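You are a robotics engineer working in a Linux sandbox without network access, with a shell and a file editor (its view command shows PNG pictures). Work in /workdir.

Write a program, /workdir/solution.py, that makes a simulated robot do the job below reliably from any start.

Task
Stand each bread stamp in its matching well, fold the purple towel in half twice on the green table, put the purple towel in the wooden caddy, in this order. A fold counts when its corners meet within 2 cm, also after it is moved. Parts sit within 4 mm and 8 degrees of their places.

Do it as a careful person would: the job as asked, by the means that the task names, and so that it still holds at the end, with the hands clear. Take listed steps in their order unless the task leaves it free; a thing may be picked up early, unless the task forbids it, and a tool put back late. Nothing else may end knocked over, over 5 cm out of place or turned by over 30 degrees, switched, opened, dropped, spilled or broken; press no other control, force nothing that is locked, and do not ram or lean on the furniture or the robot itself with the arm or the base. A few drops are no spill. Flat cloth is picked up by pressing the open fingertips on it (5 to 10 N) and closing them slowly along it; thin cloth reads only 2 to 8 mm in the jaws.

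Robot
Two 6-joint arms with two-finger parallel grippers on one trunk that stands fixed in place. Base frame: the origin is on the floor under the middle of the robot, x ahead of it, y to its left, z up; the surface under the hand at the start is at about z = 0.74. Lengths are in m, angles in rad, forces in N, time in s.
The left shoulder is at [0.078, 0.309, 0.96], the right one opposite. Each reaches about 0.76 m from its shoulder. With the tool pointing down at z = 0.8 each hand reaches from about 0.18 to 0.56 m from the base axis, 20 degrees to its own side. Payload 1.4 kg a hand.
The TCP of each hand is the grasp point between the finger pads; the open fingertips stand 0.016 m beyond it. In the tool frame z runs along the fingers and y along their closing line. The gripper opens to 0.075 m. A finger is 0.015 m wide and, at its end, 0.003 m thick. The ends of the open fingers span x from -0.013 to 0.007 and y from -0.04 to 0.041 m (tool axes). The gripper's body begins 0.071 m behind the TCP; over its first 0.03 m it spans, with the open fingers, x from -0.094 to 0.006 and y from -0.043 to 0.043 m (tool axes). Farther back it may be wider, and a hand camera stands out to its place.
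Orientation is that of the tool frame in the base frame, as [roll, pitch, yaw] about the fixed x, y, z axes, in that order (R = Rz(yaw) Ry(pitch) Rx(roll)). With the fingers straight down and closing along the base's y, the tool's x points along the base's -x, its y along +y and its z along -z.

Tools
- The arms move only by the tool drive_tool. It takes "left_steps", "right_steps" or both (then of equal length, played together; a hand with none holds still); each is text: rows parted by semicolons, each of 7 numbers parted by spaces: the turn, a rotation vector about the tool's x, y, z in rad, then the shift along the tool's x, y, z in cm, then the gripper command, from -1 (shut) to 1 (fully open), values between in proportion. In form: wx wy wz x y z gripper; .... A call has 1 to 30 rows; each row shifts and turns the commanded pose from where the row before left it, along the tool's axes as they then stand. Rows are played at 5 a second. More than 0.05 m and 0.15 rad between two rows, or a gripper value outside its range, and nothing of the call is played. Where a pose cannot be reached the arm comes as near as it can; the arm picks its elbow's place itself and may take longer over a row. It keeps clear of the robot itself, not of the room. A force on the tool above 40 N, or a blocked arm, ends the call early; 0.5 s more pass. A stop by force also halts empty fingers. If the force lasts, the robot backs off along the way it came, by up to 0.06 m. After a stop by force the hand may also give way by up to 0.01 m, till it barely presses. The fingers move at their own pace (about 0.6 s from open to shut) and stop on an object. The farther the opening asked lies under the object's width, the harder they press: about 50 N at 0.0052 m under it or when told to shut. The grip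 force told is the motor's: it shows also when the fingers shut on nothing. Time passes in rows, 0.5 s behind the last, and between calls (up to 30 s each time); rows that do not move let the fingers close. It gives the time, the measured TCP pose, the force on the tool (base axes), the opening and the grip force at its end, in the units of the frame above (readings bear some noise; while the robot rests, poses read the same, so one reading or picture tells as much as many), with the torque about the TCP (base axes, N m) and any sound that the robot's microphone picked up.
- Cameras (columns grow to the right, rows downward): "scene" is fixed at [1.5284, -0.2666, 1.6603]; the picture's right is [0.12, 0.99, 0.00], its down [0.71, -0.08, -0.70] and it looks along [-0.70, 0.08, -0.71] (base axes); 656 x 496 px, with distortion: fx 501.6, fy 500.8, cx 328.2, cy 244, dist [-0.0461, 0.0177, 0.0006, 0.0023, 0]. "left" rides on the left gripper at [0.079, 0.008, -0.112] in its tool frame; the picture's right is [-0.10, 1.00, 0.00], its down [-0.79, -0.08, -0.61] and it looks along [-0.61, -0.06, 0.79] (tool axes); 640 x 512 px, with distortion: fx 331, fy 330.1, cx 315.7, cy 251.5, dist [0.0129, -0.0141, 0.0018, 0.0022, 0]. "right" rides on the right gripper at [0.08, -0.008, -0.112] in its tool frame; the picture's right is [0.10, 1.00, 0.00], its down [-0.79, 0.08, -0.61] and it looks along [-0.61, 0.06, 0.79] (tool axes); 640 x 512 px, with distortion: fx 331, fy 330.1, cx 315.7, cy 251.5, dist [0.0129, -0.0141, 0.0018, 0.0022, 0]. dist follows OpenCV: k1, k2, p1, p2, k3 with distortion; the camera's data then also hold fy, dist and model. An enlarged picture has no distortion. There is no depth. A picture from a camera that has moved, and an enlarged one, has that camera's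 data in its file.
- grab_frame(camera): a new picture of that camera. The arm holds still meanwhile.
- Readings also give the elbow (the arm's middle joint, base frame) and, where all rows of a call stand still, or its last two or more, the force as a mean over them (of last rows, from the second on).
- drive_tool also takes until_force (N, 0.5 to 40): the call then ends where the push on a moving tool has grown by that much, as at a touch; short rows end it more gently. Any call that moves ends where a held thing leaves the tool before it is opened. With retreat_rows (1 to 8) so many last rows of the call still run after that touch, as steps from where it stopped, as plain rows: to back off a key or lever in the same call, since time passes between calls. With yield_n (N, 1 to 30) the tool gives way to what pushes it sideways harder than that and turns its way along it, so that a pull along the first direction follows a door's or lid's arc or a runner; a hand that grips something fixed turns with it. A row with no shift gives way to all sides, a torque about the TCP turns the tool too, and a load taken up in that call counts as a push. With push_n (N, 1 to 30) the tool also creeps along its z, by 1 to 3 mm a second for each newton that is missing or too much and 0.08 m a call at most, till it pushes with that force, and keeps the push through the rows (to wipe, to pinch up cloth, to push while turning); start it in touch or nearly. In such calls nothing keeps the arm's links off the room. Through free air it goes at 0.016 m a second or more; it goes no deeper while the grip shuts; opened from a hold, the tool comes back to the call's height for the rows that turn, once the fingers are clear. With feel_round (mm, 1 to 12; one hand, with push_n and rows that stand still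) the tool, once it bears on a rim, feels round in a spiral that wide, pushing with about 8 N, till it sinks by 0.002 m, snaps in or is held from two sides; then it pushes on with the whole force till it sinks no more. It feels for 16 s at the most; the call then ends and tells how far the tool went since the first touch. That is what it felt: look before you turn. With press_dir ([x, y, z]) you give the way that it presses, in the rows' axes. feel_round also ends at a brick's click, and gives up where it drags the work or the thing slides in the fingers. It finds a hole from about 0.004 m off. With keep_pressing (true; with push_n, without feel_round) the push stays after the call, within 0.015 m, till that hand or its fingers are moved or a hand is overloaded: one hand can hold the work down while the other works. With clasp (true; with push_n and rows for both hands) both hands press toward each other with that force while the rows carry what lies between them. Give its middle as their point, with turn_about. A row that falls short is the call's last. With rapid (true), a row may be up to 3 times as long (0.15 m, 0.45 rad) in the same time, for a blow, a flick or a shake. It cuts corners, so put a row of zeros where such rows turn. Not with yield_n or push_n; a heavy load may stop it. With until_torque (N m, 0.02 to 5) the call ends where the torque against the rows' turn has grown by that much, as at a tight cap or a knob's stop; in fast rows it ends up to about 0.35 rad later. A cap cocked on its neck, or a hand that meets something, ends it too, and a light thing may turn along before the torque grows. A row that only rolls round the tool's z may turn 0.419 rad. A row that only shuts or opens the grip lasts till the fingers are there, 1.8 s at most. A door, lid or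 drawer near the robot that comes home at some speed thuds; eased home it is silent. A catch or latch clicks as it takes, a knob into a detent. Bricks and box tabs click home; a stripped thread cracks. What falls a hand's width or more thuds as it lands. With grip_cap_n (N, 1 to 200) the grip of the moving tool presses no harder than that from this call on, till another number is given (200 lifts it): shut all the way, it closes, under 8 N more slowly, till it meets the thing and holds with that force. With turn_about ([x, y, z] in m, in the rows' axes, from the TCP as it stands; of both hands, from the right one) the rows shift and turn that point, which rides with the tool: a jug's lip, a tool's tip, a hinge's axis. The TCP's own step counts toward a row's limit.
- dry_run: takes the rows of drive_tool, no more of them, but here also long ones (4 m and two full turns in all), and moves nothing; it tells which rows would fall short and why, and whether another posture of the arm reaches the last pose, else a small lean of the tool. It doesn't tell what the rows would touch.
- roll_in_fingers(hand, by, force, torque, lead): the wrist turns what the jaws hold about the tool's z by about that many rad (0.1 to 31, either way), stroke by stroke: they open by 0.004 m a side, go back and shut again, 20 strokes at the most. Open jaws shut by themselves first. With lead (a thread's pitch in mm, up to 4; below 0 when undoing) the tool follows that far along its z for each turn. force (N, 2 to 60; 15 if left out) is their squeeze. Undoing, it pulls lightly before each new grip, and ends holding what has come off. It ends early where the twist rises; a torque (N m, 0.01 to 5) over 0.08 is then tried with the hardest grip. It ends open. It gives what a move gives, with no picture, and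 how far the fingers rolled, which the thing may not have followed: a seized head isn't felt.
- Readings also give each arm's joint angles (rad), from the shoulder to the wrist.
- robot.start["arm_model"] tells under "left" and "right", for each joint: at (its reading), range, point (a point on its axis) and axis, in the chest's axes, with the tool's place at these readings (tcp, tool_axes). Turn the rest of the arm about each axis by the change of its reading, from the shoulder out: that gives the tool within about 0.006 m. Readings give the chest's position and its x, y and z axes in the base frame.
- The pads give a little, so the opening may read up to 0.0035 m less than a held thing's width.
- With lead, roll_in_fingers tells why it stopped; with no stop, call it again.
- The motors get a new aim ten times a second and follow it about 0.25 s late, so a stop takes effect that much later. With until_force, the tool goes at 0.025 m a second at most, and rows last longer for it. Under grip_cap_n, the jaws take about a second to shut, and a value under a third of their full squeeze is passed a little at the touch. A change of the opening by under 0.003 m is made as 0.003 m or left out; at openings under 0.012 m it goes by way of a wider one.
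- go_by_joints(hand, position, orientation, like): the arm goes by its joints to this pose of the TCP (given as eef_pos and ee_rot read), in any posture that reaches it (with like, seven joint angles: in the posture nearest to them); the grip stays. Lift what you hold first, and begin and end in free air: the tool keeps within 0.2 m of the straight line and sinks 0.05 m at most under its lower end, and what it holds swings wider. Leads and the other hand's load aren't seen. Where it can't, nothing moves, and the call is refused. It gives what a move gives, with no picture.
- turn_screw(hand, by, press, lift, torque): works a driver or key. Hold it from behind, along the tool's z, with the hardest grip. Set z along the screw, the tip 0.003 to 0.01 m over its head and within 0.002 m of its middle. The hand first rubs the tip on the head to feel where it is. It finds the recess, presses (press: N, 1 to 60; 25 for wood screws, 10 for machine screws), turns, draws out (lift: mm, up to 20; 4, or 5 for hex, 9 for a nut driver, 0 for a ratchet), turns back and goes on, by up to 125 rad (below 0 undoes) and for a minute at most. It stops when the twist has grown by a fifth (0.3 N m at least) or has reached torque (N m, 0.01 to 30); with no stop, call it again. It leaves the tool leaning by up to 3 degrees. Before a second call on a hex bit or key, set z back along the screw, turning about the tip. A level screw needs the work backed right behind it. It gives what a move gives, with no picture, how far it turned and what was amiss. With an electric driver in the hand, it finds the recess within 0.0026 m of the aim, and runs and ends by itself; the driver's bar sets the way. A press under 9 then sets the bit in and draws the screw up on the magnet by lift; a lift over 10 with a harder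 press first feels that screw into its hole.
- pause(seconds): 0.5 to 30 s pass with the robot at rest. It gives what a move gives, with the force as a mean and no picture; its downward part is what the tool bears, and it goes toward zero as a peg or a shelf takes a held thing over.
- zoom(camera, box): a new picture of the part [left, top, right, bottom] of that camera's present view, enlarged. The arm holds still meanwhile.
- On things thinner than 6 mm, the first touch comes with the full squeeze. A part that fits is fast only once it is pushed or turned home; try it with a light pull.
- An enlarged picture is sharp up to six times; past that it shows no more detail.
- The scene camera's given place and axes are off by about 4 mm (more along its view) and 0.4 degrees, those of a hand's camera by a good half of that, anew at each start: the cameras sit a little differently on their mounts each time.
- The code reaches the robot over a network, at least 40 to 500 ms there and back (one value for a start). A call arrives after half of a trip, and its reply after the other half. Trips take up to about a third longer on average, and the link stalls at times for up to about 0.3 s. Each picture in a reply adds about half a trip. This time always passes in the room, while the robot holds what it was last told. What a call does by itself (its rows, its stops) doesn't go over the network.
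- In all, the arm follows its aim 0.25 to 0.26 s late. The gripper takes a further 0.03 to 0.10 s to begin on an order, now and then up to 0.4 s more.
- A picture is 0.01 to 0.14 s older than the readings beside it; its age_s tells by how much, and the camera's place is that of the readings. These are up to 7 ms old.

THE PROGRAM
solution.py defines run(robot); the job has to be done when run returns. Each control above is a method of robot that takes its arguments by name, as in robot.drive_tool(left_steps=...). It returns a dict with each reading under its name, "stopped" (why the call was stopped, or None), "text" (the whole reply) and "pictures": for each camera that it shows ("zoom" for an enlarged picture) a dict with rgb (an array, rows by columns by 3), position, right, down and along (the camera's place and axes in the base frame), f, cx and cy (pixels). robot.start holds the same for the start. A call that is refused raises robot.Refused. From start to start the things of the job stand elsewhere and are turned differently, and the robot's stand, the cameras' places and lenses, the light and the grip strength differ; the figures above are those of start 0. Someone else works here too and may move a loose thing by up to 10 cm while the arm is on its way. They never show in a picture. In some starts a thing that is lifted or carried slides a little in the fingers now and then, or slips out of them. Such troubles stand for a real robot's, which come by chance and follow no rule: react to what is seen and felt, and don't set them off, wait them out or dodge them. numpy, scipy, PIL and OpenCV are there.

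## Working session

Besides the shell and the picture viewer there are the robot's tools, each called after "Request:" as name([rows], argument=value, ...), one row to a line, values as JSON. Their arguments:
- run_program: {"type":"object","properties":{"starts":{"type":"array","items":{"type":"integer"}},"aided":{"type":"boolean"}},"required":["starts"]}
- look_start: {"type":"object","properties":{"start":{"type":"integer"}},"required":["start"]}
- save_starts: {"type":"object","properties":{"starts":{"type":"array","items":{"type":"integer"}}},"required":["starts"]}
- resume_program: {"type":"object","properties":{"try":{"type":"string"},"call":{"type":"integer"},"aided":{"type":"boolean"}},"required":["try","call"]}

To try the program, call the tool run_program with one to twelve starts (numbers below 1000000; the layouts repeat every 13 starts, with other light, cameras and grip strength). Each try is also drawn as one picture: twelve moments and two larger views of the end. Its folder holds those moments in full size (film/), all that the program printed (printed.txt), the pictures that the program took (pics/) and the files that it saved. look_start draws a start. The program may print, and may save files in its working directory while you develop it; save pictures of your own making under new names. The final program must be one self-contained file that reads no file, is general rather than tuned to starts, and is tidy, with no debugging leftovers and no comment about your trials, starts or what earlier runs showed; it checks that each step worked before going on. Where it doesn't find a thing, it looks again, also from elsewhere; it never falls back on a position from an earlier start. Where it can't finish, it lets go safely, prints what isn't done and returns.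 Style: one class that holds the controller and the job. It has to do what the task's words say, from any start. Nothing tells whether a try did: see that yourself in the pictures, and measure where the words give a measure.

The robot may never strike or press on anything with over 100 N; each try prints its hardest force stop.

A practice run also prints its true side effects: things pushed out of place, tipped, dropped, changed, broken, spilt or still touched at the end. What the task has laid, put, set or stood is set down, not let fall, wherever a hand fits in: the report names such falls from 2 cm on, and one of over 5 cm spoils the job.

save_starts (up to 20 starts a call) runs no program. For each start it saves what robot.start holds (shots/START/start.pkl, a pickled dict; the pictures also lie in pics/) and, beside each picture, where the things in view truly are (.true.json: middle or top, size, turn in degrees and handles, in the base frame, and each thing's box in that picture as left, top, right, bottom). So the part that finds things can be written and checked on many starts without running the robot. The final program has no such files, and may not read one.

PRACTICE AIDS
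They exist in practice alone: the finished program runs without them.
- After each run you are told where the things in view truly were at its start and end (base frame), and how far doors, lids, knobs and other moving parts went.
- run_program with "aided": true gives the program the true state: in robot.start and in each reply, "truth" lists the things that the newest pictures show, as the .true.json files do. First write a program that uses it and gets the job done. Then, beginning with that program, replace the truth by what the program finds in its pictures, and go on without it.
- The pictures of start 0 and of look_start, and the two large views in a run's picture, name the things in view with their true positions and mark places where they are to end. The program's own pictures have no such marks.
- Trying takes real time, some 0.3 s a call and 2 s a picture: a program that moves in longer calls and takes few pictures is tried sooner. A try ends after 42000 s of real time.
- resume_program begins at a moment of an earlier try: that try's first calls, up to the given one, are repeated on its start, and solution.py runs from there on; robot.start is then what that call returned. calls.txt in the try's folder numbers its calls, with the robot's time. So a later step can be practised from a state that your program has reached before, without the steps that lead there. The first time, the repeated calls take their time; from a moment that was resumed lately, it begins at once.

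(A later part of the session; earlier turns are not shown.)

```bash
cd /workdir; cat src/c_towel.py
```

```text
    # ---- handling cloth

    def tip(self, hand):
        return fingertips(*self.pose(hand))

    def leaning(self, hand, point, axes, way, *rest, **named):
        """The step to a point with the fingers leaned toward a way as little as the arm's reach allows."""
        for lean in np.arange(0, 1.2, 0.02):
            step = tips_at(point, turn(lean * np.cross(way, Z)) @ axes, *rest, **named)
            if self.room(hand, *step[:2]) > 0.06:
                return step
        raise Trouble(f"the {hand} hand can't reach {point.round(2)}")

    def reaching(self, hand, point, axes, *rest, **named):
        return self.leaning(hand, point, axes, unit(flat(point) - flat(shoulder(hand))), *rest, **named)

    def holds_cloth(self, hand):
        return self.goal[hand].opening == 0 and 0.0012 < self.width(hand) < 0.02

    def check_hold(self, *hands):
        if not all(map(self.holds_cloth, hands)):
            raise Trouble("the towel is not in the fingers")

    def pinch(self, hands, spots, axes):
        """Presses the open fingertips on the cloth and closes them along it."""
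        aims, misses = dict(spots), dict.fromkeys(hands, 0)

        def at(hand, height, *rest):
            return tips_at(aims[hand] + height * Z, axes[hand], *rest)

        for _ in range(3):
            aims = {hand: aims[hand] - misses[hand] for hand in hands}
            self.lead({hand: [at(hand, 0.015, 0.04, 0), at(hand, 0.006), at(hand, -0.001, 0.04, 4, 2)] for hand in hands})
            misses = {hand: flat(self.tip(hand)) - spots[hand] for hand in hands}
            self.note(misses=list(misses.values()))
            if max(abs(misses[hand] @ axes[hand][:, 1]) for hand in hands) < 0.0025:
                break
        for _ in range(3):  # cloth that springs up between the jaws can stop the call
            if not self.drive({hand: [Step(opening=max(0.017, self.width(hand)), push=7), at(hand, -0.001, 0.017, 7, 6)] for hand in hands}):
                break
        self.drive({hand: [at(hand, -0.001, 0.0, 7), Step(rows=3)] for hand in hands}, grip_cap_n=40)
        self.note(w=[self.width(hand) for hand in hands], grip=[self.reading[hand + '_grip_force'] for hand in hands])
        for _ in range(3):
            weak = [hand for hand in hands if self.reading[hand + "_grip_force"] < 10]
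            if weak:
                self.drive({hand: [tips_at(flat(self.tip(hand)), axes[hand], push=0)] for hand in hands})
                self.drive({hand: [Step(opening=self.width(hand) + 0.004), Step(opening=0.0), Step(rows=2)] for hand in weak})
                self.note(w=[self.width(hand) for hand in hands], grip=[self.reading[hand + '_grip_force'] for hand in hands])

    def slide(self, hand, points, angles, push, jaws=None, opening=FULL_OPENING, exact=None):
        """Presses the open fingertips on cloth and leads it through these points, turned by these angles.

        The jaws may be wanted along a given line, and the length of the slide may be wanted exact along another.
        """
        azimuths = np.arange(0, 2 * np.pi, 0.1) if jaws is None else heading(jaws) + np.array([-1, 1]) * np.pi / 2
        spins, choices = np.array([turn(angle * Z) for angle in angles]), []
        for azimuth, tilt in product(azimuths, np.arange(-0.6, 0.81, 0.1)):
            axes = spins @ tool_axes(azimuth, tilt)
            positions = points - axes @ FINGERTIP
            room, rolls = self.room(hand, positions + 0.03 * Z, axes).min(), self.joints(hand, positions, axes)[:, 5]
            if room > 0.02 and abs(np.diff(rolls)).max() < 2:
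                choices.append((abs(tilt) + 20 * max(0, 0.15 - room) + 0.05 * abs(rolls).max(), positions, axes))
        for _, positions, axes in sorted(choices, key=lambda choice: choice[0]):
            if hand_gaps(positions + 0.005 * Z, axes, opening, self.bodies()).min() > 0.006:
                break
        else:
            raise Trouble(f"the {hand} hand can't slide the towel there")
        leg = points[-1] - points[-2]
        positions[-1] += leg * min(0.3, 0.009 / (np.linalg.norm(leg) + 1e-9))  # as far as the soft joints trail
        steps = [Step(*pose) for pose in zip(positions, axes)]
        self.note(slide=axes[0][:, 2], jaws=axes[0][:, 1], shift=points[-1] - points[0], angle=angles[-1])
        self.travel(hand, Step(positions[0] + 0.035 * Z, axes[0], opening))
        self.lead({hand: [Step(positions[0] + 0.012 * Z), steps[0]._replace(push=push, rows=3)]}, 0.03)
        end = self.tip(hand) + points[-1] - points[0]
        self.lead({hand: [*steps[1:], Step(rows=1)]}, 0.03)
        for _ in range(0 if exact is None else 4):
            way = exact * np.sign(leg @ exact)
            lack = (end - self.tip(hand)) @ way + 0.002  # the cloth yields before it follows
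            self.note(lack=lack)
            if lack < 0.0012:
                break
            self.lead({hand: [Step(self.goal[hand].position + (lack + 0.001) * way, rows=2)]})
        self.lead({hand: [Step(self.pose(hand)[0], push=0, rows=2), Step(self.pose(hand)[0] + 0.04 * Z)]}, 0.03)
        self.travel(hand, Step(*self.rest_pose(hand), FULL_OPENING))

    # ---- finding the towel

    def find_towel(self):
        """The open towel's middle and the directions of its sides, from its far edge."""
        for width in (0.75, 1.0):
            middle = self.table_corner + [0.2, 0.28, 0]
            view = self.scene_view(middle, width)
            points = towel_points(view, middle)
            if len(points) > 0.55 * TOWEL_WIDTH * TOWEL_LENGTH * 1e6:
                far_left, far_right = corner_of(points, X + Y), corner_of(points, X - Y)
                along = unit(far_left - far_right)
                across = np.cross(along, Z)
                whole = np.linalg.norm(far_left - far_right) > TOWEL_LENGTH - 0.015
                far = (far_left + far_right) / 2 if whole else far_left - TOWEL_LENGTH / 2 * along
                return Record(view=view, middle=far - TOWEL_WIDTH / 2 * across, across=across, along=along, whole=whole)
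        raise Trouble("the towel is not seen lying open")

    def find_folded(self, middle, width, way, height=0.003):
        """The rectangle around the folded towel. It is looked for around a point, then all over its side of the table."""
        for middle, width in ((middle, width), (self.table_corner + [0.2, 0.39, 0], 1.0)):
            view = self.scene_view(middle, width)
            points = towel_points(view, middle, height)
            points = points[points[:, 1] > self.table_corner[1]]
            pixels = project(view, points)
            if len(points) > 0.12 * TOWEL_WIDTH * TOWEL_LENGTH * 1e6 and (pixels > 4).all() and (pixels < np.array(view.image.shape[1::-1]) - 5).all():
                return rectangle_of(points, way)
        raise Trouble("the towel is not seen")

    def find_strip(self):
        """The once folded towel. Its right end may hang over the table's edge, so it is measured from its left end."""
        strip = self.find_folded(self.table_corner + [0.1, 0.29, 0], 0.7, Y)
        if strip.breadth > 0.2 or strip.length < 0.3:
            raise Trouble("the towel does not lie folded once")
        strip.middle, strip.length = strip.middle + (strip.length - STRIP_LENGTH) / 2 * strip.along, STRIP_LENGTH
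        return strip

    def find_packet(self, height=0.008):
        """The twice folded towel, whose length points to its loop."""
        packet = self.find_folded(self.packet.middle, 0.5, self.packet.along, height)
        if packet.breadth > 0.22 or packet.length > 0.3:
            raise Trouble("the towel does not lie folded twice")
        self.packet = packet
        return packet

    # ---- folding

    def drag_towel(self, towel, shift):
        """Slides the open towel by the side that leads."""
        spots = [towel.middle + (TOWEL_LENGTH / 2 - 0.05) * np.sign(shift @ towel.along) * towel.along + part * towel.across
                 for part in np.arange(-0.11, 0.111, 0.01)]
        for spot in sorted(spots, key=lambda spot: -unit(spot - towel.middle) @ shift):
            ends = np.array([spot, spot + shift])
            if ends[:, 0].min() > self.table_corner[0] + 0.035:
                with suppress(Trouble):
                    return self.slide(RIGHT, ends - 0.002 * Z, [0, 0], 5, towel.along, 0.05)
        raise Trouble("the towel can't be slid within reach")

    def middle_grips(self, towel, shift=0):
        """Where and how the hands would take the open towel's long middle line, and how far they have to lean for it."""
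        spots = {hand: towel.middle + shift + SIDE[hand] * HALF_SPAN * towel.along for hand in SIDE}
        if min(spot[0] for spot in spots.values()) > self.table_corner[0] + 0.045:
            with suppress(Trouble):
                axes = {hand: self.leaning(hand, spots[hand] + 0.03 * Z, tool_axes(heading(-towel.along), 0), -towel.along).axes for hand in SIDE}
                return spots, axes, np.arccos(min(-one[2, 2] for one in axes.values()))
        return spots, None, np.pi

    def towel_within_reach(self):
        """Slides the towel till both hands reach its long middle line; returns it with their spots and axes."""
        for _ in range(4):
            towel = self.find_towel()
            spots, axes, lean = self.middle_grips(towel)
            self.note(lean=lean)
            if towel.whole and lean < 0.53:
                return towel, spots, axes
            aside = self.caddy.t[1] - 0.17 - TOWEL_LENGTH / 2 * towel.along[1] - TOWEL_WIDTH / 2 * abs(towel.across[1]) - towel.middle[1]
            shifts = [aside * Y + ahead * X for ahead in np.arange(-0.07, 0.071, 0.01)]
            self.drag_towel(towel, min(shifts, key=lambda shift: max(0.4, self.middle_grips(towel, shift)[2]) + 2 * abs(shift[0])))
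        raise Trouble("the towel does not come within reach")

    def fold_lengthwise(self):
        """Lifts the towel by its long middle line, so that the halves hang together, and draws it back onto the table."""
        towel, spots, axes = self.towel_within_reach()
        self.lead(self.swing({hand: tips_at(spots[hand] + 0.03 * Z, axes[hand], 0.04) for hand in SIDE}))
        for hand in SIDE:
            shift, score = cloth_shift(self.hand_view(hand), towel.view, spots[hand])
            self.note(shift=shift, score=score)
            if score < 0.7 or abs(shift).max() > 0.015:
                raise Trouble("the towel is not where it was")
            spots[hand] = spots[hand] + shift + P['d'][hand == RIGHT] * 0.001 * towel.across
        for _ in range(3):
            empty = [hand for hand in SIDE if not self.holds_cloth(hand)]
            if empty:
                self.pinch(empty, spots, axes)
                self.lead({hand: [tips_at(spots[hand] + 0.02 * Z, axes[hand], push=0, rows=2)] for hand in empty})
        self.check_hold(*SIDE)
        self.peek_both(spots)
        edge = flat([self.table_corner[0], self.caddy.t[1] - 0.41])

        def held(hand, ahead, height, *rest, **named):
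            straight = turn(-heading(towel.across) * Z) @ axes[hand]
            return self.leaning(hand, edge + [ahead, SIDE[hand] * HALF_SPAN, height], straight, -Y, *rest, **named)

        self.lead({hand: [held(hand, towel.middle[0] - edge[0] - 0.06, 0.13), held(hand, -0.03, 0.17), held(hand, -0.03, 0.05)] for hand in SIDE}, 0.03)
        self.check_hold(*SIDE)
        self.note(w=[self.width(hand) for hand in SIDE], grip=[self.reading[hand + '_grip_force'] for hand in SIDE])
        self.lead({hand: [held(hand, 0.09, 0.035), held(hand, 0.16, 0.015), held(hand, 0.172, 0.012, 0.024, rows=2),
                          held(hand, 0.19, 0.012, rows=2), held(hand, 0.18, 0.065)] for hand in SIDE}, 0.02)
        self.park(*SIDE)
        self.find_strip()

    def see_hem(self, hand, cloth, rough, inward, inset):
        """Points on the hem that is roughly here, inset from its open side, on that side and on the table's edge, as a hand sees them."""
        edge, open_side = rough - (rough - self.table_corner) @ inward * inward, SIDE[hand] * cloth.across
        point = edge + 0.035 * inward + 0.02 * open_side
        view = self.look_at(hand, point, 0.28, swerve=angle_between(point - shoulder(hand), np.cross(inward, Z)))
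        side = border_of(towel_points(view, rough), rough + 0.04 * cloth.along, open_side)
        grip = border_of(towel_points(view, rough, rim=False), side - inset * open_side, -cloth.along)
        found = edge_beside(view, grip - (grip - edge) @ inward * inward, inward)
        self.note(rough=rough, side=side, hem=grip, edge=found)
        self.table_corner = self.table_corner + (found - edge) @ inward * inward
        if abs((grip - rough) @ cloth.along) > 0.03 or abs((side - rough) @ open_side - cloth.breadth / 2) > 0.03:
            raise Trouble("the towel is not where it was")
        return Record(grip=grip, side=side, edge=found)

    def hem_over_edge(self, hand, find, place, inward, inset):
        """Slides the cloth till its hem juts past the table's edge at this place along it, but not so far as to droop."""
        along = np.cross(inward, Z)
        for slides in range(6):
            cloth = find()
            middle, angle = cloth.middle - cloth.length / 2 * cloth.along, angle_between(cloth.along, inward)
            hem = self.see_hem(hand, cloth, middle, inward, inset) if -0.04 < (middle - self.table_corner) @ inward < 0.11 else None
            grip = hem.grip if hem else middle
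            short, aside = (grip - self.table_corner) @ inward + OVERHANG, (middle - self.table_corner) @ along - place
            self.note(length=cloth.length, breadth=cloth.breadth, angle=angle, short=short, aside=aside)
            if hem and abs(angle) < 0.1 and abs(aside) < 0.016 and abs(short) < 0.004 + 0.0005 * slides:
                return cloth, hem
            spot = middle + (0.125 if short > -0.03 else cloth.length - 0.125) * cloth.along
            goal = grip - short * inward - aside * along + turn(angle * Z) @ (spot - grip)
            self.slide(hand, np.array([spot, goal]), [0, angle], 5, along, 0.06, inward)
        raise Trouble("the towel does not come to the table's edge")

    def scoop(self, hand, edge, inward):
        """Brings one finger up the table's side under the jutting hem and shuts the jaws on all layers; returns the hand's tilt."""
        def lower_tip(out, up, most, opening, **named):
            for lean in np.arange(most, 0, -0.01):
                axes = edge_axes(inward, lean, tilt)
                step = tips_at(edge - out * inward + up * Z + opening / 2 * axes[:, 1], axes, opening, **named)
                if (step.position - axes @ WRIST_TO_TCP)[0] > CHEST_CLEAR:
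                    break
            return step

        for tilt in np.arange(0.27, 0.9, 0.02):
            around = [lower_tip(0.026, 0.02, 0.4, 0.072), lower_tip(0.025, -0.02, 0.5, 0.072), lower_tip(0.001, -0.028, 0.7, 0.072)]
            up = [lower_tip(0.001, -0.006, 0.7, 0.045), lower_tip(-0.001, 0.004, 0.7, 0.02), Step(rows=1)]
            shut = lower_tip(-0.001, 0.004, 0.7, 0.0, rows=3)
            if min(self.room(hand, *step[:2]) for step in (*around, shut)) > 0.06:
                break
        self.travel(hand, around[0])
        self.lead({hand: around[1:]}, 0.02)
        self.show(hand, tag=tilt)
        self.lead({hand: up}, 0.01)
        self.drive({hand: [shut, Step(rows=3)]}, grip_cap_n=40)
        self.raw('RES shut', edge)
        self.check_hold(hand)
        return tilt

    def fold_across(self):
        """Takes the strip's right hem by its faces and lays it on the left one."""
        strip, hem = self.hem_over_edge(RIGHT, self.find_strip, 0.1, Y, 0.072)
        along, across, tilt = strip.along, strip.across, self.scoop(RIGHT, hem.edge, Y)
        start = flat(self.tip(RIGHT))
        bite, aside = (hem.edge - hem.grip) @ along, (start - hem.side) @ across

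        def held(point, height, lean, *rest, **named):
            return self.leaning(RIGHT, point + height * Z, edge_axes(Y, lean, tilt), X, *rest, **named)

        self.lead({RIGHT: [held(start + 0.005 * along, 0.03, 0.6), held(start + 0.04 * along, 0.08, 0.3), held(start + 0.12 * along, 0.14, 0)]}, 0.03)
        self.check_hold(RIGHT)
        tail = strip.middle + strip.length / 2 * along - strip.breadth / 2 * across
        tail = corner_of(towel_points(self.scene_view(tail, 0.4), tail, 0.002, (0.05, 0.05)), along - across)
        end = tail + aside * across - (bite - 0.005) * along
        self.note(bite=bite, aside=aside, tail=tail, end=end, w=self.width(RIGHT))
        self.lead({RIGHT: [held(end - 0.19 * along, 0.145, -0.35), held(end - 0.11 * along, 0.1, -0.55), held(end - 0.04 * along, 0.045, -0.7),
                           held(end - 0.005 * along, 0.028, -0.7), held(end, 0.018, -0.7), Step(rows=1)]}, 0.025)
        self.check_hold(RIGHT)
        self.note(miss=self.tip(RIGHT) - end, w=self.width(RIGHT))
        self.lead({RIGHT: [Step(opening=0.016, rows=3), held(end + 0.032 * along, 0.022, -0.7), held(end + 0.035 * along, 0.1, -0.3)]}, 0.02)
        self.park(RIGHT)
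        self.packet = Record(middle=end - 0.1 * along, along=-along)
        self.find_packet()

    # ---- stowing

    def in_compartment(self, x, y, height=0.0):
        return placed(self.caddy, np.array([x, y - 0.036, height]))

    def turn_packet(self):
        """Slides the folded towel to the caddy's side and turns its loop away from the robot."""
        goal, parts = flat([self.table_corner[0] + 0.145, self.caddy.t[1] - 0.25]), np.linspace(0, 1, 7)
        for _ in range(4):
            packet = self.find_packet()
            angle = angle_between(packet.along, X)
            self.note(length=packet.length, breadth=packet.breadth, miss=packet.middle - goal, angle=angle)
            if abs(angle) < 0.3 and np.linalg.norm(packet.middle - goal) < 0.06:
                return
            points = packet.middle + np.c_[np.minimum(1, 3 * parts), parts, parts] * (goal - packet.middle)
            self.slide(RIGHT, points + 0.003 * Z, parts * (angle + np.clip(0.1 * angle, -0.06, 0.06)), 6)
            self.packet = Record(middle=goal, along=X)
        raise Trouble("the folded towel does not come to the caddy")

    def carry_in(self):
        """Takes the folded towel by its four hems, lifts it till it hangs and lays it in the compartment, loop first.

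        It is held near its four loose corners. A swing to the side on the way down spreads out the closed corner, which droops.
        """
        self.turn_packet()
        packet, hem = self.hem_over_edge(LEFT, self.find_packet, self.table_corner[1] - self.caddy.t[1] + 0.25, X, 0.055)
        self.follow_caddy(self.scene_view(self.caddy.t, 0.62))
        tilt = self.scoop(LEFT, hem.edge, X)
        start = flat(self.tip(LEFT))
        aside = (hem.side - start) @ packet.across - 0.082

        def held(point, lean):
            return self.reaching(LEFT, point, edge_axes(X, lean, tilt))

        def over(x, y, height, lean=0.7):
            return held(self.in_compartment(x, y + aside, height), lean)

        self.go(held(start + [0.015, 0, 0.04], 0.45), held(start + [0.05, 0, 0.13], 0.55), held(start + [0.1, 0, 0.21], 0.6),
                held(start + [0.13, 0, 0.285], 0.6), pace=0.028)
        self.check_hold(LEFT)
        self.go(over(0.113, -0.02, 0.285), Step(rows=2), pace=0.028)
        self.check_hold(LEFT)
        self.raw('RES over', self.in_compartment(0.1, -0.09, 0.12))
        self.go(over(0.113, -0.02, 0.23), over(0.075, 0, 0.19), over(0.023, 0.035, 0.14), over(-0.027, 0.05, 0.095), Step(rows=1), pace=0.02)
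        self.raw('RES low', self.in_compartment(0, -0.09, 0.05))
        self.go(over(-0.057, 0.03, 0.06), Step(rows=1), over(-0.075, -0.006, 0.03), Step(rows=1), pace=0.02)
        self.packet = Record(middle=self.in_compartment(0, 0), along=X)
        self.raw('RES down', self.in_compartment(0, -0.09, 0.05))
        self.go(Step(opening=0.018, rows=3), over(-0.114, -0.003, 0.04), over(-0.126, 0, 0.12, 0.5), pace=0.02)
        self.park(LEFT)

    def stow_towel(self):
        """Brings the folded towel into the caddy and slides it till it lies between the walls."""
        if not covers(self.caddy, self.packet.middle):
            self.carry_in()
        for slides in range(4):
            goal, packet = self.in_compartment(0, 0), self.find_packet(0.016)
            sides = np.array([packet.length * packet.along, packet.breadth * packet.across])
            jut = (abs((packet.middle - goal) @ self.caddy.R) + abs(sides @ self.caddy.R).sum(0) / 2)[:2] - COMPARTMENT
            angle = angle_between(packet.along, self.caddy.R[:, 0])
            self.note(length=packet.length, breadth=packet.breadth, miss=packet.middle - goal, angle=angle, jut=jut)
            if jut.max() < 0.005 + 0.004 * slides:
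                return
            if slides < 3:
                self.slide(LEFT, np.array([packet.middle, goal]) + 0.011 * Z, [0, 1.1 * angle], 7)
        raise Trouble("the towel does not lie flat in the caddy")

    # ---- the job

    def let_go(self):
        """Sets down what the hands hold, opens them and brings them to rest."""
        self.set_stamp_down()
        holding = [hand for hand in SIDE if self.holds_cloth(hand) and self.tip(hand)[2] > TABLE_Z + 0.04]
        with suppress(Trouble):
            if holding:
                self.drive({hand: [Step(self.goal[hand].position + (TABLE_Z + 0.04 - self.tip(hand)[2]) * Z)] for hand in holding}, until_force=15)
        for hand in SIDE:
            self.clear_hand(hand)
        with suppress(Trouble):
            self.park(*SIDE)

    def attempt(self, step):
        """Does a step of the job, beginning anew after a mishap; returns whether it got done."""
        for _ in range(3):
            try:
                step()
                return True
            except (Trouble, self.robot.Refused) as trouble:
                print(f"Stopped: {trouble}.")
                self.let_go()
        return False

    def run(self):
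        steps = [("finding the caddy", self.calibrate), ("standing the stamps in their wells", self.stand_stamps),
                 ("the towel's first fold", self.fold_lengthwise), ("the towel's second fold", self.fold_across),
                 ("putting the towel in the caddy", self.stow_towel), ("the last check of the stamps", self.stand_stamps)]
        while steps and self.attempt(steps[0][1]):
            steps.pop(0)
        print("Not done: " + ", ".join(name for name, _ in steps) + "." if steps else "Done.")
```

```bash
cd /workdir; cat src/a_head.py
```

```text
"""Stands five bread stamps in their wells, folds a towel twice and lays it in the caddy.

Things are found by fitting their known shapes to the pictures. The caddy also serves as the
target against which the scene camera and the joints of both arms are calibrated.
Lengths are in m and angles in rad, in the base frame unless a comment says otherwise.
"""
from collections import namedtuple
from contextlib import suppress
from itertools import product
from types import SimpleNamespace as Record

import cv2
import numpy as np
from scipy.optimize import least_squares
from scipy.spatial.transform import Rotation
from scipy.stats import theilslopes

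X, Y, Z = np.eye(3)
TABLE_Z, TABLE_LENGTH = 0.74, 1.2

LEFT, RIGHT = "left", "right"
SIDE = {LEFT: 1, RIGHT: -1}
JOINT_RANGE = np.array([[-2.58, 3.01], [-1.53, 2.05], [0.04, 3.05], [-1.53, 1.53], [0.04, 3.1], [-2.05, 2.05]])
JOINT_STIFFNESS = np.array([80, 80, 80, 10, 10, 10])  # N m per rad
UPPER_ARM, FOREARM = 0.264, np.array([0.245, 0, 0.06])
WRIST_TO_TCP = np.array([0.044, 0, 0.1663])
FINGERTIP = np.array([-0.003, 0, 0.016])
FULL_OPENING = 0.075
CHEST_CLEAR = 0.19  # the least x of a wrist in front of the chest
HAND = np.zeros(3), np.eye(3)  # the tool's pose in its own frame
FINGER_SECTIONS = ((0.016, -0.007, 0.003), (0.008, -0.012, 0.005), (0, -0.018, 0.007), (-0.01, -0.027, 0.01), (-0.02, -0.036, 0.013),
                   (-0.03, -0.047, 0.017), (-0.04, -0.06, 0.022), (-0.052, -0.094, 0.026), (-0.068, -0.094, 0.027))  # z, least x, thickness
FINGER_ENDS = np.array([[0.003, 0.04, 0.016], [0.003, -0.04, 0.016]])  # as a hand's camera sees them, in tool axes

# The five stamps and their wells go by their colours, from the largest to the smallest.
RED, YELLOW, WHITE, GREEN, BLUE, WOOD, TABLE, BOARD, GREY, PURPLE, SHADED_WOOD = range(11)
STAMP_NAMES = ("largest", "large", "medium", "small", "smallest")
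HEAD_RADIUS = np.array([0.027, 0.0235, 0.02, 0.017, 0.014])
WELLS = np.array([[x, 0.101, 0.008] for x in (-0.1034, -0.0388, 0.0188, 0.0704, 0.1165)])
COMPARTMENT = 0.138, 0.096  # half the length and the breadth of the towel's place in the caddy
TOWEL_WIDTH, TOWEL_LENGTH, STRIP_LENGTH = 0.317, 0.46, 0.465
HOVER = 0.06  # how far from a stamp the open hand stops to look at it
OVERHANG = 0.0175  # how far a hem may jut past the table's edge and still stay level
HALF_SPAN = 0.175  # from the open towel's middle to where a hand takes it

# Each colour as a chain of regressions on g = log(green), r = log(red) - g and b = log(blue) - g:
# mean and spread of g; mean, slope on g and spread of r; mean, slopes on g and r, spread of b.
COLOURS = np.float32([
    [3.48, 0.45, 1.30, -0.25, 0.15, -0.37, 0.08, -0.09, 0.12],
    [4.52, 0.45, 0.42, -0.28, 0.07, -1.43, -0.38, -1.64, 0.19],
    [4.89, 0.33, 0.11, -0.16, 0.05, -0.18, 0.00, -1.04, 0.05],
    [4.24, 0.45, -0.67, -0.19, 0.19, -0.85, 0.05, 0.16, 0.12],
    [3.81, 0.45, -0.37, -0.12, 0.17, 0.34, -0.07, -0.52, 0.08],
    [4.71, 0.40, 0.38, -0.33, 0.07, -0.67, -0.10, -1.12, 0.17],
    [5.05, 0.35, -0.25, 0.20, 0.08, -0.21, 0.15, 0.00, 0.07],
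    [5.12, 0.22, 0.15, -0.22, 0.04, -0.37, 0.10, -1.57, 0.05],
    [3.65, 0.42, 0.06, 0.01, 0.07, -0.13, 0.05, -0.06, 0.09],
    [4.55, 0.45, 0.44, -0.35, 0.11, 0.40, -0.10, 0.59, 0.08]])


# A stage of a move: the TCP's pose, the jaws' opening, a downward push in N and the least number of
# rows to take for it. What is None stays as it was.
Step = namedtuple("Step", "position axes opening push rows", defaults=[None] * 5)


# What an arm's readings miss: offsets of its joints, a shift of its base, and a turn and a shift of its camera.
JOINTS, BASE, CAMERA_TURN, CAMERA_SHIFT = slice(0, 6), slice(6, 9), slice(9, 12), slice(12, 15)
ERROR_SPREAD = np.r_[0.004, 0.004, 0.004, 0.06, 0.04, 0.05, np.repeat([0.05, 0.003], 3), 0.002, 0.002, 0.003]


class Trouble(Exception):
    """A step did not go as planned."""


# ---------------------------------------------------------------- geometry and kinematics

def turn(vector):
    return cv2.Rodrigues(np.asarray(vector, float))[0]


def turn_between(start, end):
    """The rotation vector, in the axes of start, that leads to end."""
    return Rotation.from_matrix(start.T @ end).as_rotvec()


def unit(vector):
    return vector / np.linalg.norm(vector, axis=-1, keepdims=True)


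def heading(vector):
    return np.arctan2(vector[1], vector[0])


def level(angle):
    return np.array([np.cos(angle), np.sin(angle), 0])


def angle_between(start, end):
    """The turn about z that leads from one direction to another."""
    return heading(turn(-heading(start) * Z) @ end)


def flat(point):
    return np.array([point[0], point[1], TABLE_Z])


def tool_axes(azimuth, tilt, roll=0.0):
    """Fingers down, then tilted to point toward the azimuth, then rolled about themselves."""
    return turn(azimuth * Z) @ turn(-tilt * Y) @ np.diag([-1.0, 1, -1]) @ turn(roll * Z)


def edge_axes(inward, lean, tilt):
    """Jaws closing across an edge; the fingers tilt along it and then lean to point inward."""
    along = np.cross(inward, Z)
    return turn(lean * along) @ tool_axes(heading(along), tilt)


def fingertips(position, axes):
    return position + axes @ FINGERTIP


def tips_at(point, axes, *rest, **named):
    """The step that brings the middle of the fingertips to a point."""
    return Step(point - axes @ FINGERTIP, axes, *rest, **named)


def between(start, end, part):
    position, opening, push = (old + part * (new - old) for old, new in
                               ((start.position, end.position), (start.opening, end.opening), (start.push, end.push)))
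    return Step(position, start.axes @ turn(part * turn_between(start.axes, end.axes)), opening, push)


def shoulder(hand):
    return np.array([0.06, 0.3 * SIDE[hand], 0.96])


def pose_of(hand, q):
    """The position and axes of the TCP at these joint angles."""
    side = SIDE[hand]
    axes = turn(-side * q[0] * Z)
    position = shoulder(hand) + axes @ (0.02 * X)
    for angle, link in ((q[1], UPPER_ARM * Z), (q[2] - np.pi / 2, FOREARM), (q[3], 0.074 * X)):
        axes = axes @ turn(angle * Y)
        position = position + axes @ link
    axes = axes @ turn(side * (q[4] - np.pi / 2) * Z) @ turn(-side * q[5] * X) @ turn(np.pi / 2 * Y)
    return position + axes @ WRIST_TO_TCP, axes


def joints_of(hand, position, axes, offsets=0):
    """The joint angles for one pose or many, and the room they leave to their limits (below 0: out of reach)."""
    x, y, z = np.moveaxis(position - axes @ WRIST_TO_TCP - shoulder(hand), -1, 0)
    (_, jaw_x, tool_x), (_, jaw_y, tool_y), (_, jaw_z, tool_z) = np.moveaxis(axes, (-2, -1), (0, 1))
    azimuth = np.arctan2(y, x)
    tool, jaw = (tool_x + 1j * tool_y) / np.exp(1j * azimuth), (jaw_x + 1j * jaw_y) / np.exp(1j * azimuth)
    lean = np.arcsin(np.clip(tool.imag, -1, 1))
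    pitch = (np.arctan2(-tool_z, tool.real) + np.pi / 2) % (2 * np.pi) - np.pi / 2
    pitched = (jaw.real + 1j * jaw_z) * np.exp(1j * pitch)
    roll = np.arctan2(pitched.imag, jaw.imag * np.cos(lean) - pitched.real * np.sin(lean))
    out, up = np.hypot(x, y) - 0.02 - 0.074 * np.cos(pitch), z + 0.074 * np.sin(pitch)
    span, fore = np.hypot(out, up), np.linalg.norm(FOREARM)
    bend = np.arccos(np.clip((span ** 2 - UPPER_ARM ** 2 - fore ** 2) / (2 * UPPER_ARM * fore), -1, 1))
    lift = np.arctan2(out, up) - np.arctan2(fore * np.sin(bend), UPPER_ARM + fore * np.cos(bend))
    elbow, side = bend + np.arctan2(FOREARM[2], FOREARM[0]), SIDE[hand]
    q = np.stack([-side * azimuth, lift, elbow, pitch - lift - elbow + np.pi / 2, np.pi / 2 + side * lean, -side * roll], -1) - offsets
    return q, np.minimum(10 * (UPPER_ARM + fore - span), np.minimum(q - JOINT_RANGE[:, 0], JOINT_RANGE[:, 1] - q).min(-1))


# ---------------------------------------------------------------- shapes
# A body has axes R and an origin t. It consists of cones (x, y, r0, z0, r1, z1, colour) around
# its z and of boxes (two corners, colour). Colour -1 marks a surface of no definite colour.

def lathe(x, y, profile, colours):
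    return [(x, y, *profile[i], *profile[i + 1], colour) for i, colour in enumerate(colours)]


def caddy_body(axes, origin):
    cones = []
    for kind, ((x, y, floor), r) in enumerate(zip(WELLS, HEAD_RADIUS)):
        ring = [(r + 0.0043, floor), (r + 0.0043, 0.0246), (r + 0.003, 0.0247), (r + 0.0005, floor)]
        cones += lathe(x, y, ring, [kind] * 3)
    x, y, wall, floor, top = 0.1448, 0.14, 0.0065, 0.008, 0.0288
    walls = [(-x, at, x, at + wall) for at in (-y, 0.062, y - wall)] + [(at, -y, at + wall, y) for at in (-x, x - wall)]
    boxes = [(-x, -y, 0, x, y, floor, SHADED_WOOD)]
    boxes += [(x0, y0, top - 1e-5, x1, y1, top, WOOD) for x0, y0, x1, y1 in walls]
    boxes += [(x0, y0, floor, x1, y1, top - 1e-5, SHADED_WOOD) for x0, y0, x1, y1 in walls]
    return Record(R=axes, t=origin, cones=np.array(cones), boxes=np.array(boxes))


def board_body(axes, origin):
    return Record(R=axes, t=origin, cones=np.zeros((0, 7)), boxes=np.array([[-0.16, -0.04, 0, 0.16, 0.04, 0.01, BOARD]]))


def stamp_profile(kind):
    """Radius and height along a stamp, from the ends of its pins to the end of its handle."""
    r = HEAD_RADIUS[kind]
    return np.array([(0, 0), (r - 0.002, 0.0001), (r - 0.002, 0.0099), (r, 0.01), (r, 0.0183), (r, 0.0256), (r, 0.0262),
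                     (0.0086, 0.036), (0.0132, 0.0697), (0.0124, 0.0864), (0.0067, 0.092), (0, 0.0921)])


def stamp_body(kind, axes, origin):
    cones = lathe(0, 0, stamp_profile(kind), [-1, -1, -1, WOOD, kind] + [WOOD] * 6)
    return Record(R=axes, t=origin, cones=np.array(cones), boxes=np.zeros((0, 7)), kind=kind)


def placed(body, points):
    return points @ body.R.T + body.t


def covers(body, points):
    """Whether these points lie over the base of the caddy or over the board."""
    return (abs((points - body.t) @ body.R[:, :2]) < body.boxes[0, 3:5]).all(-1)


def carried(body, start, end):
    """A body as it lies after its holder has moved from one pose to another."""
    spin = end[1] @ start[1].T
    return Record(**{**vars(body), "R": spin @ body.R, "t": end[0] + spin @ (body.t - start[0])})


# ---------------------------------------------------------------- pictures

def make_view(picture):
    """An undistorted picture with its camera (K, R, t) and each pixel's chance of each colour."""
    matrix = np.array([[picture["f"], 0, picture["cx"]], [0, picture.get("fy", picture["f"]), picture["cy"]], [0, 0, 1]])
    rgb = picture["rgb"]
    if picture.get("dist") is not None:
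        rgb = cv2.undistort(rgb, matrix, np.array(picture["dist"], float))
    image = cv2.GaussianBlur(rgb.astype(np.float32), (0, 0), 0.7)
    axes = Rotation.from_matrix(np.stack([picture[name] for name in ("right", "down", "along")], 1)).as_matrix()
    return Record(image=image, chance=colour_chances(image), K=matrix, R=axes, t=np.array(picture["position"], float))


def colour_chances(image):
    """How well each pixel suits each colour, from 0 to 1, after balancing the picture on the table's green."""
    red, green, blue = cv2.split(np.log(image + 6))
    tones = np.array([green, red - green, blue - green])
    table = (tones[0] > 4.3) & (tones[1] < -0.1) & (abs(tones[2] + 0.2) < 0.25)
    if table.mean() > 0.03:
        tones -= 0.7 * (np.median(tones[:, table], axis=1) - COLOURS[TABLE, [0, 2, 5]])[:, None, None]
    chance = []
    for g0, g_spread, r0, r_on_g, r_spread, b0, b_on_g, b_on_r, b_spread in COLOURS:
        g, r, b = tones[0] - g0, tones[1] - r0, tones[2] - b0
        miss = (g / g_spread) ** 2 + ((r - r_on_g * g) / r_spread) ** 2 + ((b - b_on_g * g - b_on_r * r) / b_spread) ** 2
        chance.append((1 + miss / 8) ** -4.5 / (g_spread * r_spread * b_spread) ** 0.7)
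    chance = np.array(chance) / sum(chance) * np.clip((image.max(2) - 8) / 20, 0, 1)
    chance[WOOD] += 0.3 * (chance[WHITE] + chance[BOARD] + chance[YELLOW])
    return np.concatenate([chance, [np.maximum(chance[WOOD], 0.6 * np.clip((70 - image.max(2)) / 30, 0, 1) * (tones[1] > 0.1))]])


def project(view, points):
    seen = (points - view.t) @ view.R @ view.K.T
    return seen[..., :2] / np.maximum(seen[..., 2:], 1e-3)


def rays(view, pixels):
    return np.concatenate([pixels, np.ones_like(pixels[..., :1])], -1) @ np.linalg.inv(view.K).T @ view.R.T


def on_level(view, pixels, height):
    ray = rays(view, pixels)
    return view.t + ray * (height - view.t[2]) / np.minimum(ray[..., 2:], -1e-6)


def chance_at(view, colour, pixels):
    """The chance of a colour at these pixels; 0 outside the picture."""
    height, width = view.image.shape[:2]
    x, y = np.moveaxis(np.rint(pixels).astype(int), -1, 0)
    return view.chance[colour, y.clip(0, height - 1), x.clip(0, width - 1)] * ((x >= 0) & (x < width) & (y >= 0) & (y < height))


def cast(view, pixels, bodies):
    """Depth, colour and body index (-1: the table) of what these pixels should show."""
    ray = rays(view, pixels)
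    depth = (TABLE_Z - view.t[2]) / np.minimum(ray[:, 2], -1e-6)
    colour, owner = np.full(len(ray), TABLE), np.full(len(ray), -1)
    for index, body in enumerate(bodies):
        eye, way = (view.t - body.t) @ body.R, ray @ body.R + 1e-12
        wx, wy, wz = way.T[:, :, None]
        x, y, r0, z0, r1, z1, colours = body.cones.T
        slope = (r1 - r0) / (z1 - z0)
        dx, dy, radius = eye[0] - x, eye[1] - y, r0 + slope * (eye[2] - z0)
        a, b = wx ** 2 + wy ** 2 - (slope * wz) ** 2, dx * wx + dy * wy - radius * slope * wz
        root = b * b - a * (dx ** 2 + dy ** 2 - radius ** 2)
        hits = (np.array([-1, 1])[:, None, None] * np.sqrt(abs(root)) - b) / a
        part = (eye[2] + hits * wz - z0) / (z1 - z0)
        hits = np.where((root > 0) & (part >= 0) & (part <= 1) & (hits > 0), hits, np.inf).min(0)
        low, high = (body.boxes[:, :3] - eye) / way[:, None], (body.boxes[:, 3:6] - eye) / way[:, None]
        enter, leave = np.minimum(low, high).max(2), np.maximum(low, high).min(2)
        hits = np.hstack([hits, np.where((enter < leave) & (enter > 0), enter, np.inf)])
        nearer = hits.min(1) < depth
        depth[nearer], owner[nearer] = hits.min(1)[nearer], index
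        colour[nearer] = np.r_[colours, body.boxes[:, 6]][hits.argmin(1)[nearer]]
    return depth, colour, owner


def outline(view, body):
    """Points on a body's rims, level edges and silhouette, and their tangents, in its own frame."""
    eye = (view.t - body.t) @ body.R
    gap = 4 * max(np.linalg.norm(eye), 0.15) / view.K[0, 0]
    points, tangents, lines = [], [], []
    for x, y, r0, z0, r1, z1, _ in body.cones:
        middle = np.array([x, y, 0])
        for radius, z in [(r0, z0), (r1, z1)] if z1 < z0 else [(r0, z0)]:
            angles = np.linspace(0, 2 * np.pi, int(2 * np.pi * radius / gap), endpoint=False)
            around = np.c_[np.cos(angles), np.sin(angles), 0 * angles]
            points.append(middle + radius * around + z * Z)
            tangents.append(np.cross(Z, around))
        grazing = (r0 + (r1 - r0) * (eye[2] - z0) / (z1 - z0)) / np.hypot(eye[0] - x, eye[1] - y)
        if abs(grazing) < 1 and abs(z1 - z0) > 0.002:
            for angle in heading(eye - middle) + np.array([1, -1]) * np.arccos(grazing):
                lines.append((middle + r0 * level(angle) + z0 * Z, middle + r1 * level(angle) + z1 * Z))
    for x0, y0, z0, x1, y1, z1, _ in body.boxes:
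        for z in (z0, z1) if z1 - z0 > 0.001 else ():
            corners = np.array([[x0, y0, z], [x1, y0, z], [x1, y1, z], [x0, y1, z]])
            lines += zip(corners, np.roll(corners, 1, 0))
    for start, end in lines:
        count = max(1, int(np.linalg.norm(end - start) / gap))
        points.append(start + (np.arange(count)[:, None] + 0.5) / count * (end - start))
        tangents.append(np.tile(unit(end - start), (count, 1)))
    return np.vstack(points), np.vstack(tangents)


def expected_edges(view, body, others, shading=False):
    """The outline points that should show as a change of colour, or also those with a change of shade only."""
    points, tangents = outline(view, body)
    pixels = project(view, placed(body, points))
    normals = unit((project(view, placed(body, points + 1e-4 * tangents)) - pixels) @ [[0, 1], [-1, 0]] + 1e-12)
    distance = (placed(body, points) - view.t) @ view.R[:, 2]
    keep = (pixels > 4).all(1) & (pixels < np.array(view.image.shape[1::-1]) - 5).all(1) & (distance > 0.02)
    points, pixels, normals, distance = points[keep], pixels[keep], normals[keep], distance[keep]
    probes = np.vstack([pixels + step * normals for step in (-2, -0.15, 0.15, 2)])
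    depth, colour, owner = (found.reshape(4, -1) for found in cast(view, probes, [body, *others]))
    unhidden = depth[1:3].min(0) > distance - 0.002 - 0.004 * (depth[1:3].max(0) > distance + 0.004)
    keep = (colour[1] != colour[2]) & (colour[0] == colour[1]) & (colour[2] == colour[3]) & (colour.min(0) >= 0)
    keep &= unhidden & (owner[1:3] == 0).any(0) & (shading | ~np.isin(colour, (WOOD, SHADED_WOOD)).all(0))
    return Record(view=view, points=points[keep], pixels=pixels[keep], normals=normals[keep],
                  before=colour[1][keep], after=colour[2][keep])


def match_edges(edges, reach):
    """Where, within reach pixels along its normal, each expected edge is seen, and how surely."""
    view, steps = edges.view, np.arange(-reach - 3, reach + 3.01, 0.5)
    line = (edges.pixels[:, None] + steps[:, None] * edges.normals[:, None]).astype(np.float32)
    before, after = chance_at(view, edges.before[:, None], line), chance_at(view, edges.after[:, None], line)
    fit = np.sqrt(np.maximum(before[:, :-12], before[:, 2:-10]) * np.maximum(after[:, 12:], after[:, 10:-2]))
    shade = np.sqrt(cv2.remap(view.image, line, None, cv2.INTER_LINEAR, borderMode=cv2.BORDER_REPLICATE) + 4)
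    change = shade[:, 7:-5] - shade[:, 5:-7]
    change = np.linalg.norm(change - 0.6 * change.mean(2, keepdims=True), axis=2)
    steps, rows, around = steps[6:-6], np.arange(len(line)), np.array([[-1], [0], [1]])
    best = (fit * np.sqrt(change) * (1 - 0.3 * (steps / reach) ** 2)).argmax(1).clip(1, len(steps) - 2)
    for _ in range(2):
        best = (best + change[rows, best + around].argmax(0) - 1).clip(1, len(steps) - 2)
    low, peak, high = change[rows, best + around]
    offset = steps[best] + 0.5 * np.clip(0.5 * (low - high) / np.minimum(low - 2 * peak + high, -1e-6), -0.5, 0.5)
    edges.found = edges.pixels + offset[:, None] * edges.normals
    edges.weight = np.clip((fit[rows, best] - 0.15) / 0.4, 0, 1)
    return edges


def best_shift(view, body, reach, others=()):
    """The shift of the whole outline that suits the colours best, and its score from 0 to 1."""
    edges = expected_edges(view, body, others)
    if not len(edges.points):
        return np.zeros(2), 0.0
    some = slice(None, None, len(edges.points) // 200 + 1)
    steps = np.arange(-reach, reach + 1, 2)
    shifts = np.array(list(product(steps, steps)))[:, None]
    pixels, across = edges.pixels[some] + shifts, 3 * edges.normals[some]
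    score = np.sqrt(chance_at(view, edges.before[some], pixels - across) * chance_at(view, edges.after[some], pixels + across)).mean(1)
    return shifts[score.argmax(), 0], score.max()


def align(views, body, put, start, spread, reaches, others=()):
    """Fits the values with which put() places a body or a camera so that the body's edges lie as seen."""
    values = start = np.array(start, float)
    for reach in reaches:
        put(values)
        edges = [expected_edges(view, body, others, reach < 4) for view in views]
        edges = [match_edges(one, reach) for one in edges if len(one.points) > 3]
        if not edges:
            return Record(values=values, count=0, share=0.0, certainty=np.zeros((len(start), len(start))))
        weight, scale = np.concatenate([one.weight for one in edges]), max(0.5, reach / 4)

        def misses(trial):
            put(trial)
            return np.concatenate([((project(e.view, placed(body, e.points)) - e.found) * e.normals).sum(1) for e in edges])

        def residuals(trial):
            miss = misses(trial)
            return np.r_[weight * np.sign(miss) * scale * np.sqrt(np.log1p((miss / scale) ** 2)), (trial - start) / spread]

        solution = least_squares(residuals, values, x_scale=0.01, max_nfev=15)
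        values = solution.x
    good = (weight > 0.5) & (abs(misses(values)) < 1.2)
    return Record(values=values, count=good.sum(), share=good.mean(), certainty=solution.jac.T @ solution.jac)


def align_camera(view, body, reach, spread=(0.1, 0.02), others=()):
    """Moves a view's camera to where it sees the body as the picture does."""
    axes, origin = view.R, view.t

    def put(values):
        view.R, view.t = axes @ turn(values[:3]), origin + values[3:]

    shift = best_shift(view, body, reach, others)[0] / view.K[0, 0]
    return align([view], body, put, [shift[1], -shift[0], 0, 0, 0, 0], np.repeat(spread, 3), (14, 8, 4, 3, 2), others)


def align_flat(views, body, reaches=(14, 8, 4, 3, 2), others=()):
    """Slides and turns a body on the table to where the views show it."""
    axes, origin = body.R, body.t

    def put(values):
        body.R, body.t = turn(values[2] * Z) @ axes, origin + [values[0], values[1], 0]

    return align(views, body, put, np.zeros(3), np.array([0.05, 0.05, 0.3]), reaches, others)


def find_rectangle(view, colours, half, height, others=()):
    """Turn and place of the rectangle of these colours and half size that is best ringed by the table."""
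    grid = np.stack(np.meshgrid(np.arange(0.1, 1.1, 0.01), np.arange(-0.8, 0.9, 0.01), [height], indexing="ij"), -1)[:, :, 0]
    pixels = project(view, grid)
    hidden = cast(view, pixels.reshape(-1, 2), others)[2].reshape(grid.shape[:2]) >= 0
    inside = sum(chance_at(view, one, pixels) for one in colours).clip(0, 1) * ~hidden
    outside = np.maximum(chance_at(view, TABLE, pixels), hidden)
    cells = np.stack(np.meshgrid(*[np.arange(-26, 27) * 0.01] * 2, indexing="ij"), -1)
    best = []
    for angle in np.radians(np.arange(-90, 90, 4)):
        beyond = (abs(cells @ turn(angle * Z)[:2, :2]) - half).max(-1)
        masks = np.float32([beyond < 0, (beyond > 0.01) & (beyond < 0.03)])
        score = sum(cv2.filter2D(seen, -1, mask / mask.sum(), borderType=cv2.BORDER_CONSTANT) for seen, mask in zip((inside, outside), masks))
        best.append((score.max(), angle, score.argmax()))
    _, angle, index = max(best)
    return turn(angle * Z), np.append(grid.reshape(-1, 3)[index, :2], TABLE_Z)


def fingertip_pixels(views):
    """Where a hand's pictures show the ends of its dark open fingers, or None."""
    light, seen = np.sqrt(np.max([view.image.max(2) for view in views], 0)), []
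    for column, row in project(Record(K=views[0].K, R=views[0].mount[0], t=views[0].mount[1]), FINGER_ENDS).astype(int) - 20:
        patch = light[row:row + 40, column:column + 40]
        dark, bright = np.percentile(patch, [10, 55])
        finger = np.clip(2 * (bright - patch) / (bright - dark + 1e-6) - 0.5, 0, 1)
        finger *= cv2.dilate(np.uint8(largest_patch(finger > 0.5)), np.ones((3, 3)))
        area = finger.sum(1).cumsum()
        if area[0] > 0 or area[-1] < 100 or bright - dark < 2:
            return None
        seen.append([column + np.interp(40, area, (finger @ np.arange(40)).cumsum()) / 40, row + np.interp(40, area, np.arange(40))])
    return np.array(seen)


def largest_patch(mask):
    count, labels, stats, _ = cv2.connectedComponentsWithStats(mask.astype(np.uint8))
    return labels == 1 + stats[1:, cv2.CC_STAT_AREA].argmax() if count > 1 else mask


def table_grid(middle, half, cell, height=0.002):
    """Points in rows along y and columns along x around a point of the table."""
    xs, ys = (at + cell * np.arange(-round(reach / cell), round(reach / cell) + 1) for at, reach in zip(middle, half))
    return np.stack(np.meshgrid(xs, ys, [TABLE_Z + height], indexing="ij"), -1)[:, :, 0]


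def from_above(view, grid):
    """The chances of the towel's ground, of its stripes and of the table at the points of a grid."""
    pixels = project(view, grid).astype(np.float32)
    layers = view.chance[PURPLE], view.chance[WHITE] + view.chance[BOARD], view.chance[TABLE]
    return np.stack([cv2.remap(layer.astype(np.float32), pixels, None, cv2.INTER_LINEAR) for layer in layers], -1)


def near_right_corner(view, point):
    """The corner of the table that is nearest to the robot and on its right."""
    grid = table_grid(point, (0.4, 0.9), 0.002, 0)
    seen = from_above(view, grid)
    top = largest_patch(cv2.morphologyEx(np.uint8(seen[..., 0] + seen[..., 2] > 0.5), cv2.MORPH_CLOSE, np.ones((9, 1))))
    near, right = grid[top.argmax(0)[top.any(0)], 0, 0], grid[0, top.argmax(1)[top.any(1)], 1]
    return flat([np.percentile(near, 30), np.median(right)])


def edge_beside(view, point, inward):
    """Moves a point that is nearly on the table's edge onto it, if a hand's camera above the table shows enough of the edge."""
    along, depth = np.arange(-0.25, 0.25, 0.002), np.arange(-0.025, 0.025, 0.0005)
    seen = from_above(view, flat(point) + along[:, None, None] * np.cross(inward, Z) + depth[:, None] * inward)
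    top = seen[..., 2] > 0.5
    clear = top[:, -10:].all(1) & ~top[:, :10].any(1) & (seen[..., 0] < 0.5).all(1)
    return flat(point) + inward * (theilslopes(depth[-top[clear].sum(1)], along[clear])[1] if clear.sum() > 40 else 0)


def towel_points(view, middle, height=0.002, half=(0.35, 0.4), rim=True):
    """The points of a 1 mm grid around a place at which the view shows the towel, with its light rim or only as far as it is purple."""
    grid = table_grid(middle, half, 0.001, height)
    seen, disc = from_above(view, grid), cv2.getStructuringElement(cv2.MORPH_ELLIPSE, (29, 29))
    purple = cv2.morphologyEx(np.uint8(seen[..., 0] > 0.5), cv2.MORPH_OPEN, np.ones((3, 3))) * (grid[..., 0] > 0.2)
    near = cv2.dilate(purple, disc)
    cloth = near * (seen[..., 0] + seen[..., 1] > 0.5) if rim else cv2.erode(near, disc)
    cloth = cv2.morphologyEx(cv2.morphologyEx(cloth, cv2.MORPH_CLOSE, np.ones((5, 5))), cv2.MORPH_OPEN, np.ones((3, 3)))
    return grid[largest_patch(cloth > 0)]


def corner_of(points, way):
    """The corner of a patch of points that lies farthest along a diagonal way."""
    if not len(points):
        raise Trouble("a corner is not seen where it should be")
    reach = points @ unit(way)
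    return flat(points[reach > reach.max() - 0.003].mean(0) + 0.003 * unit(way))


def border_of(points, through, way, half=0.015):
    """Where a patch of points ends along a way, going by a band around the line through a point."""
    along, beside = (points - through) @ way, (points - through) @ np.cross(Z, way)
    lanes = [along[abs(beside - at) < 0.001] for at in np.arange(-half, half, 0.002)]
    ends = [lane.max() for lane in lanes if len(lane)]
    if len(ends) < len(lanes) / 2:
        raise Trouble("an edge is not seen where it should be")
    return flat(through + np.median(ends) * way)


def rectangle_of(points, way):
    """The rectangle around a patch of points, along its main axes; its length is taken along the one that is nearest to a way."""
    main = heading(np.linalg.eigh(np.cov(points[:, :2].T))[1][:, 1])
    along = max((level(main + side * np.pi / 2) for side in range(4)), key=lambda side: side @ way)
    axes = np.array([along, np.cross(along, Z)])
    low, high = np.percentile(points @ axes.T, [1, 99], axis=0)
    length, breadth = (high - low) / 0.98
    return Record(middle=flat((low + high) / 2 @ axes), along=along, across=axes[1], length=length, breadth=breadth)


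def cloth_shift(close_view, view, point):
    """How far the cloth around a point lies, in a close view, from where another view has it."""
    close, wide = from_above(close_view, table_grid(point, (0.08, 0.08), 0.001)), from_above(view, table_grid(point, (0.1, 0.1), 0.001))
    close, wide = (cv2.GaussianBlur(seen, (0, 0), 1.5) for seen in (close, wide))
    both = cv2.matchTemplate(wide.sum(2), close.sum(2), cv2.TM_CCORR)
    score = cv2.matchTemplate(wide, close, cv2.TM_CCORR) / np.maximum(both, 500)
    shifts = table_grid(np.zeros(2), (0.02, 0.02), 0.001)[..., :2]
    best = np.unravel_index((score - 15 * (shifts ** 2).sum(2)).argmax(), score.shape)
    return np.append(-shifts[best], 0), score[best]
```

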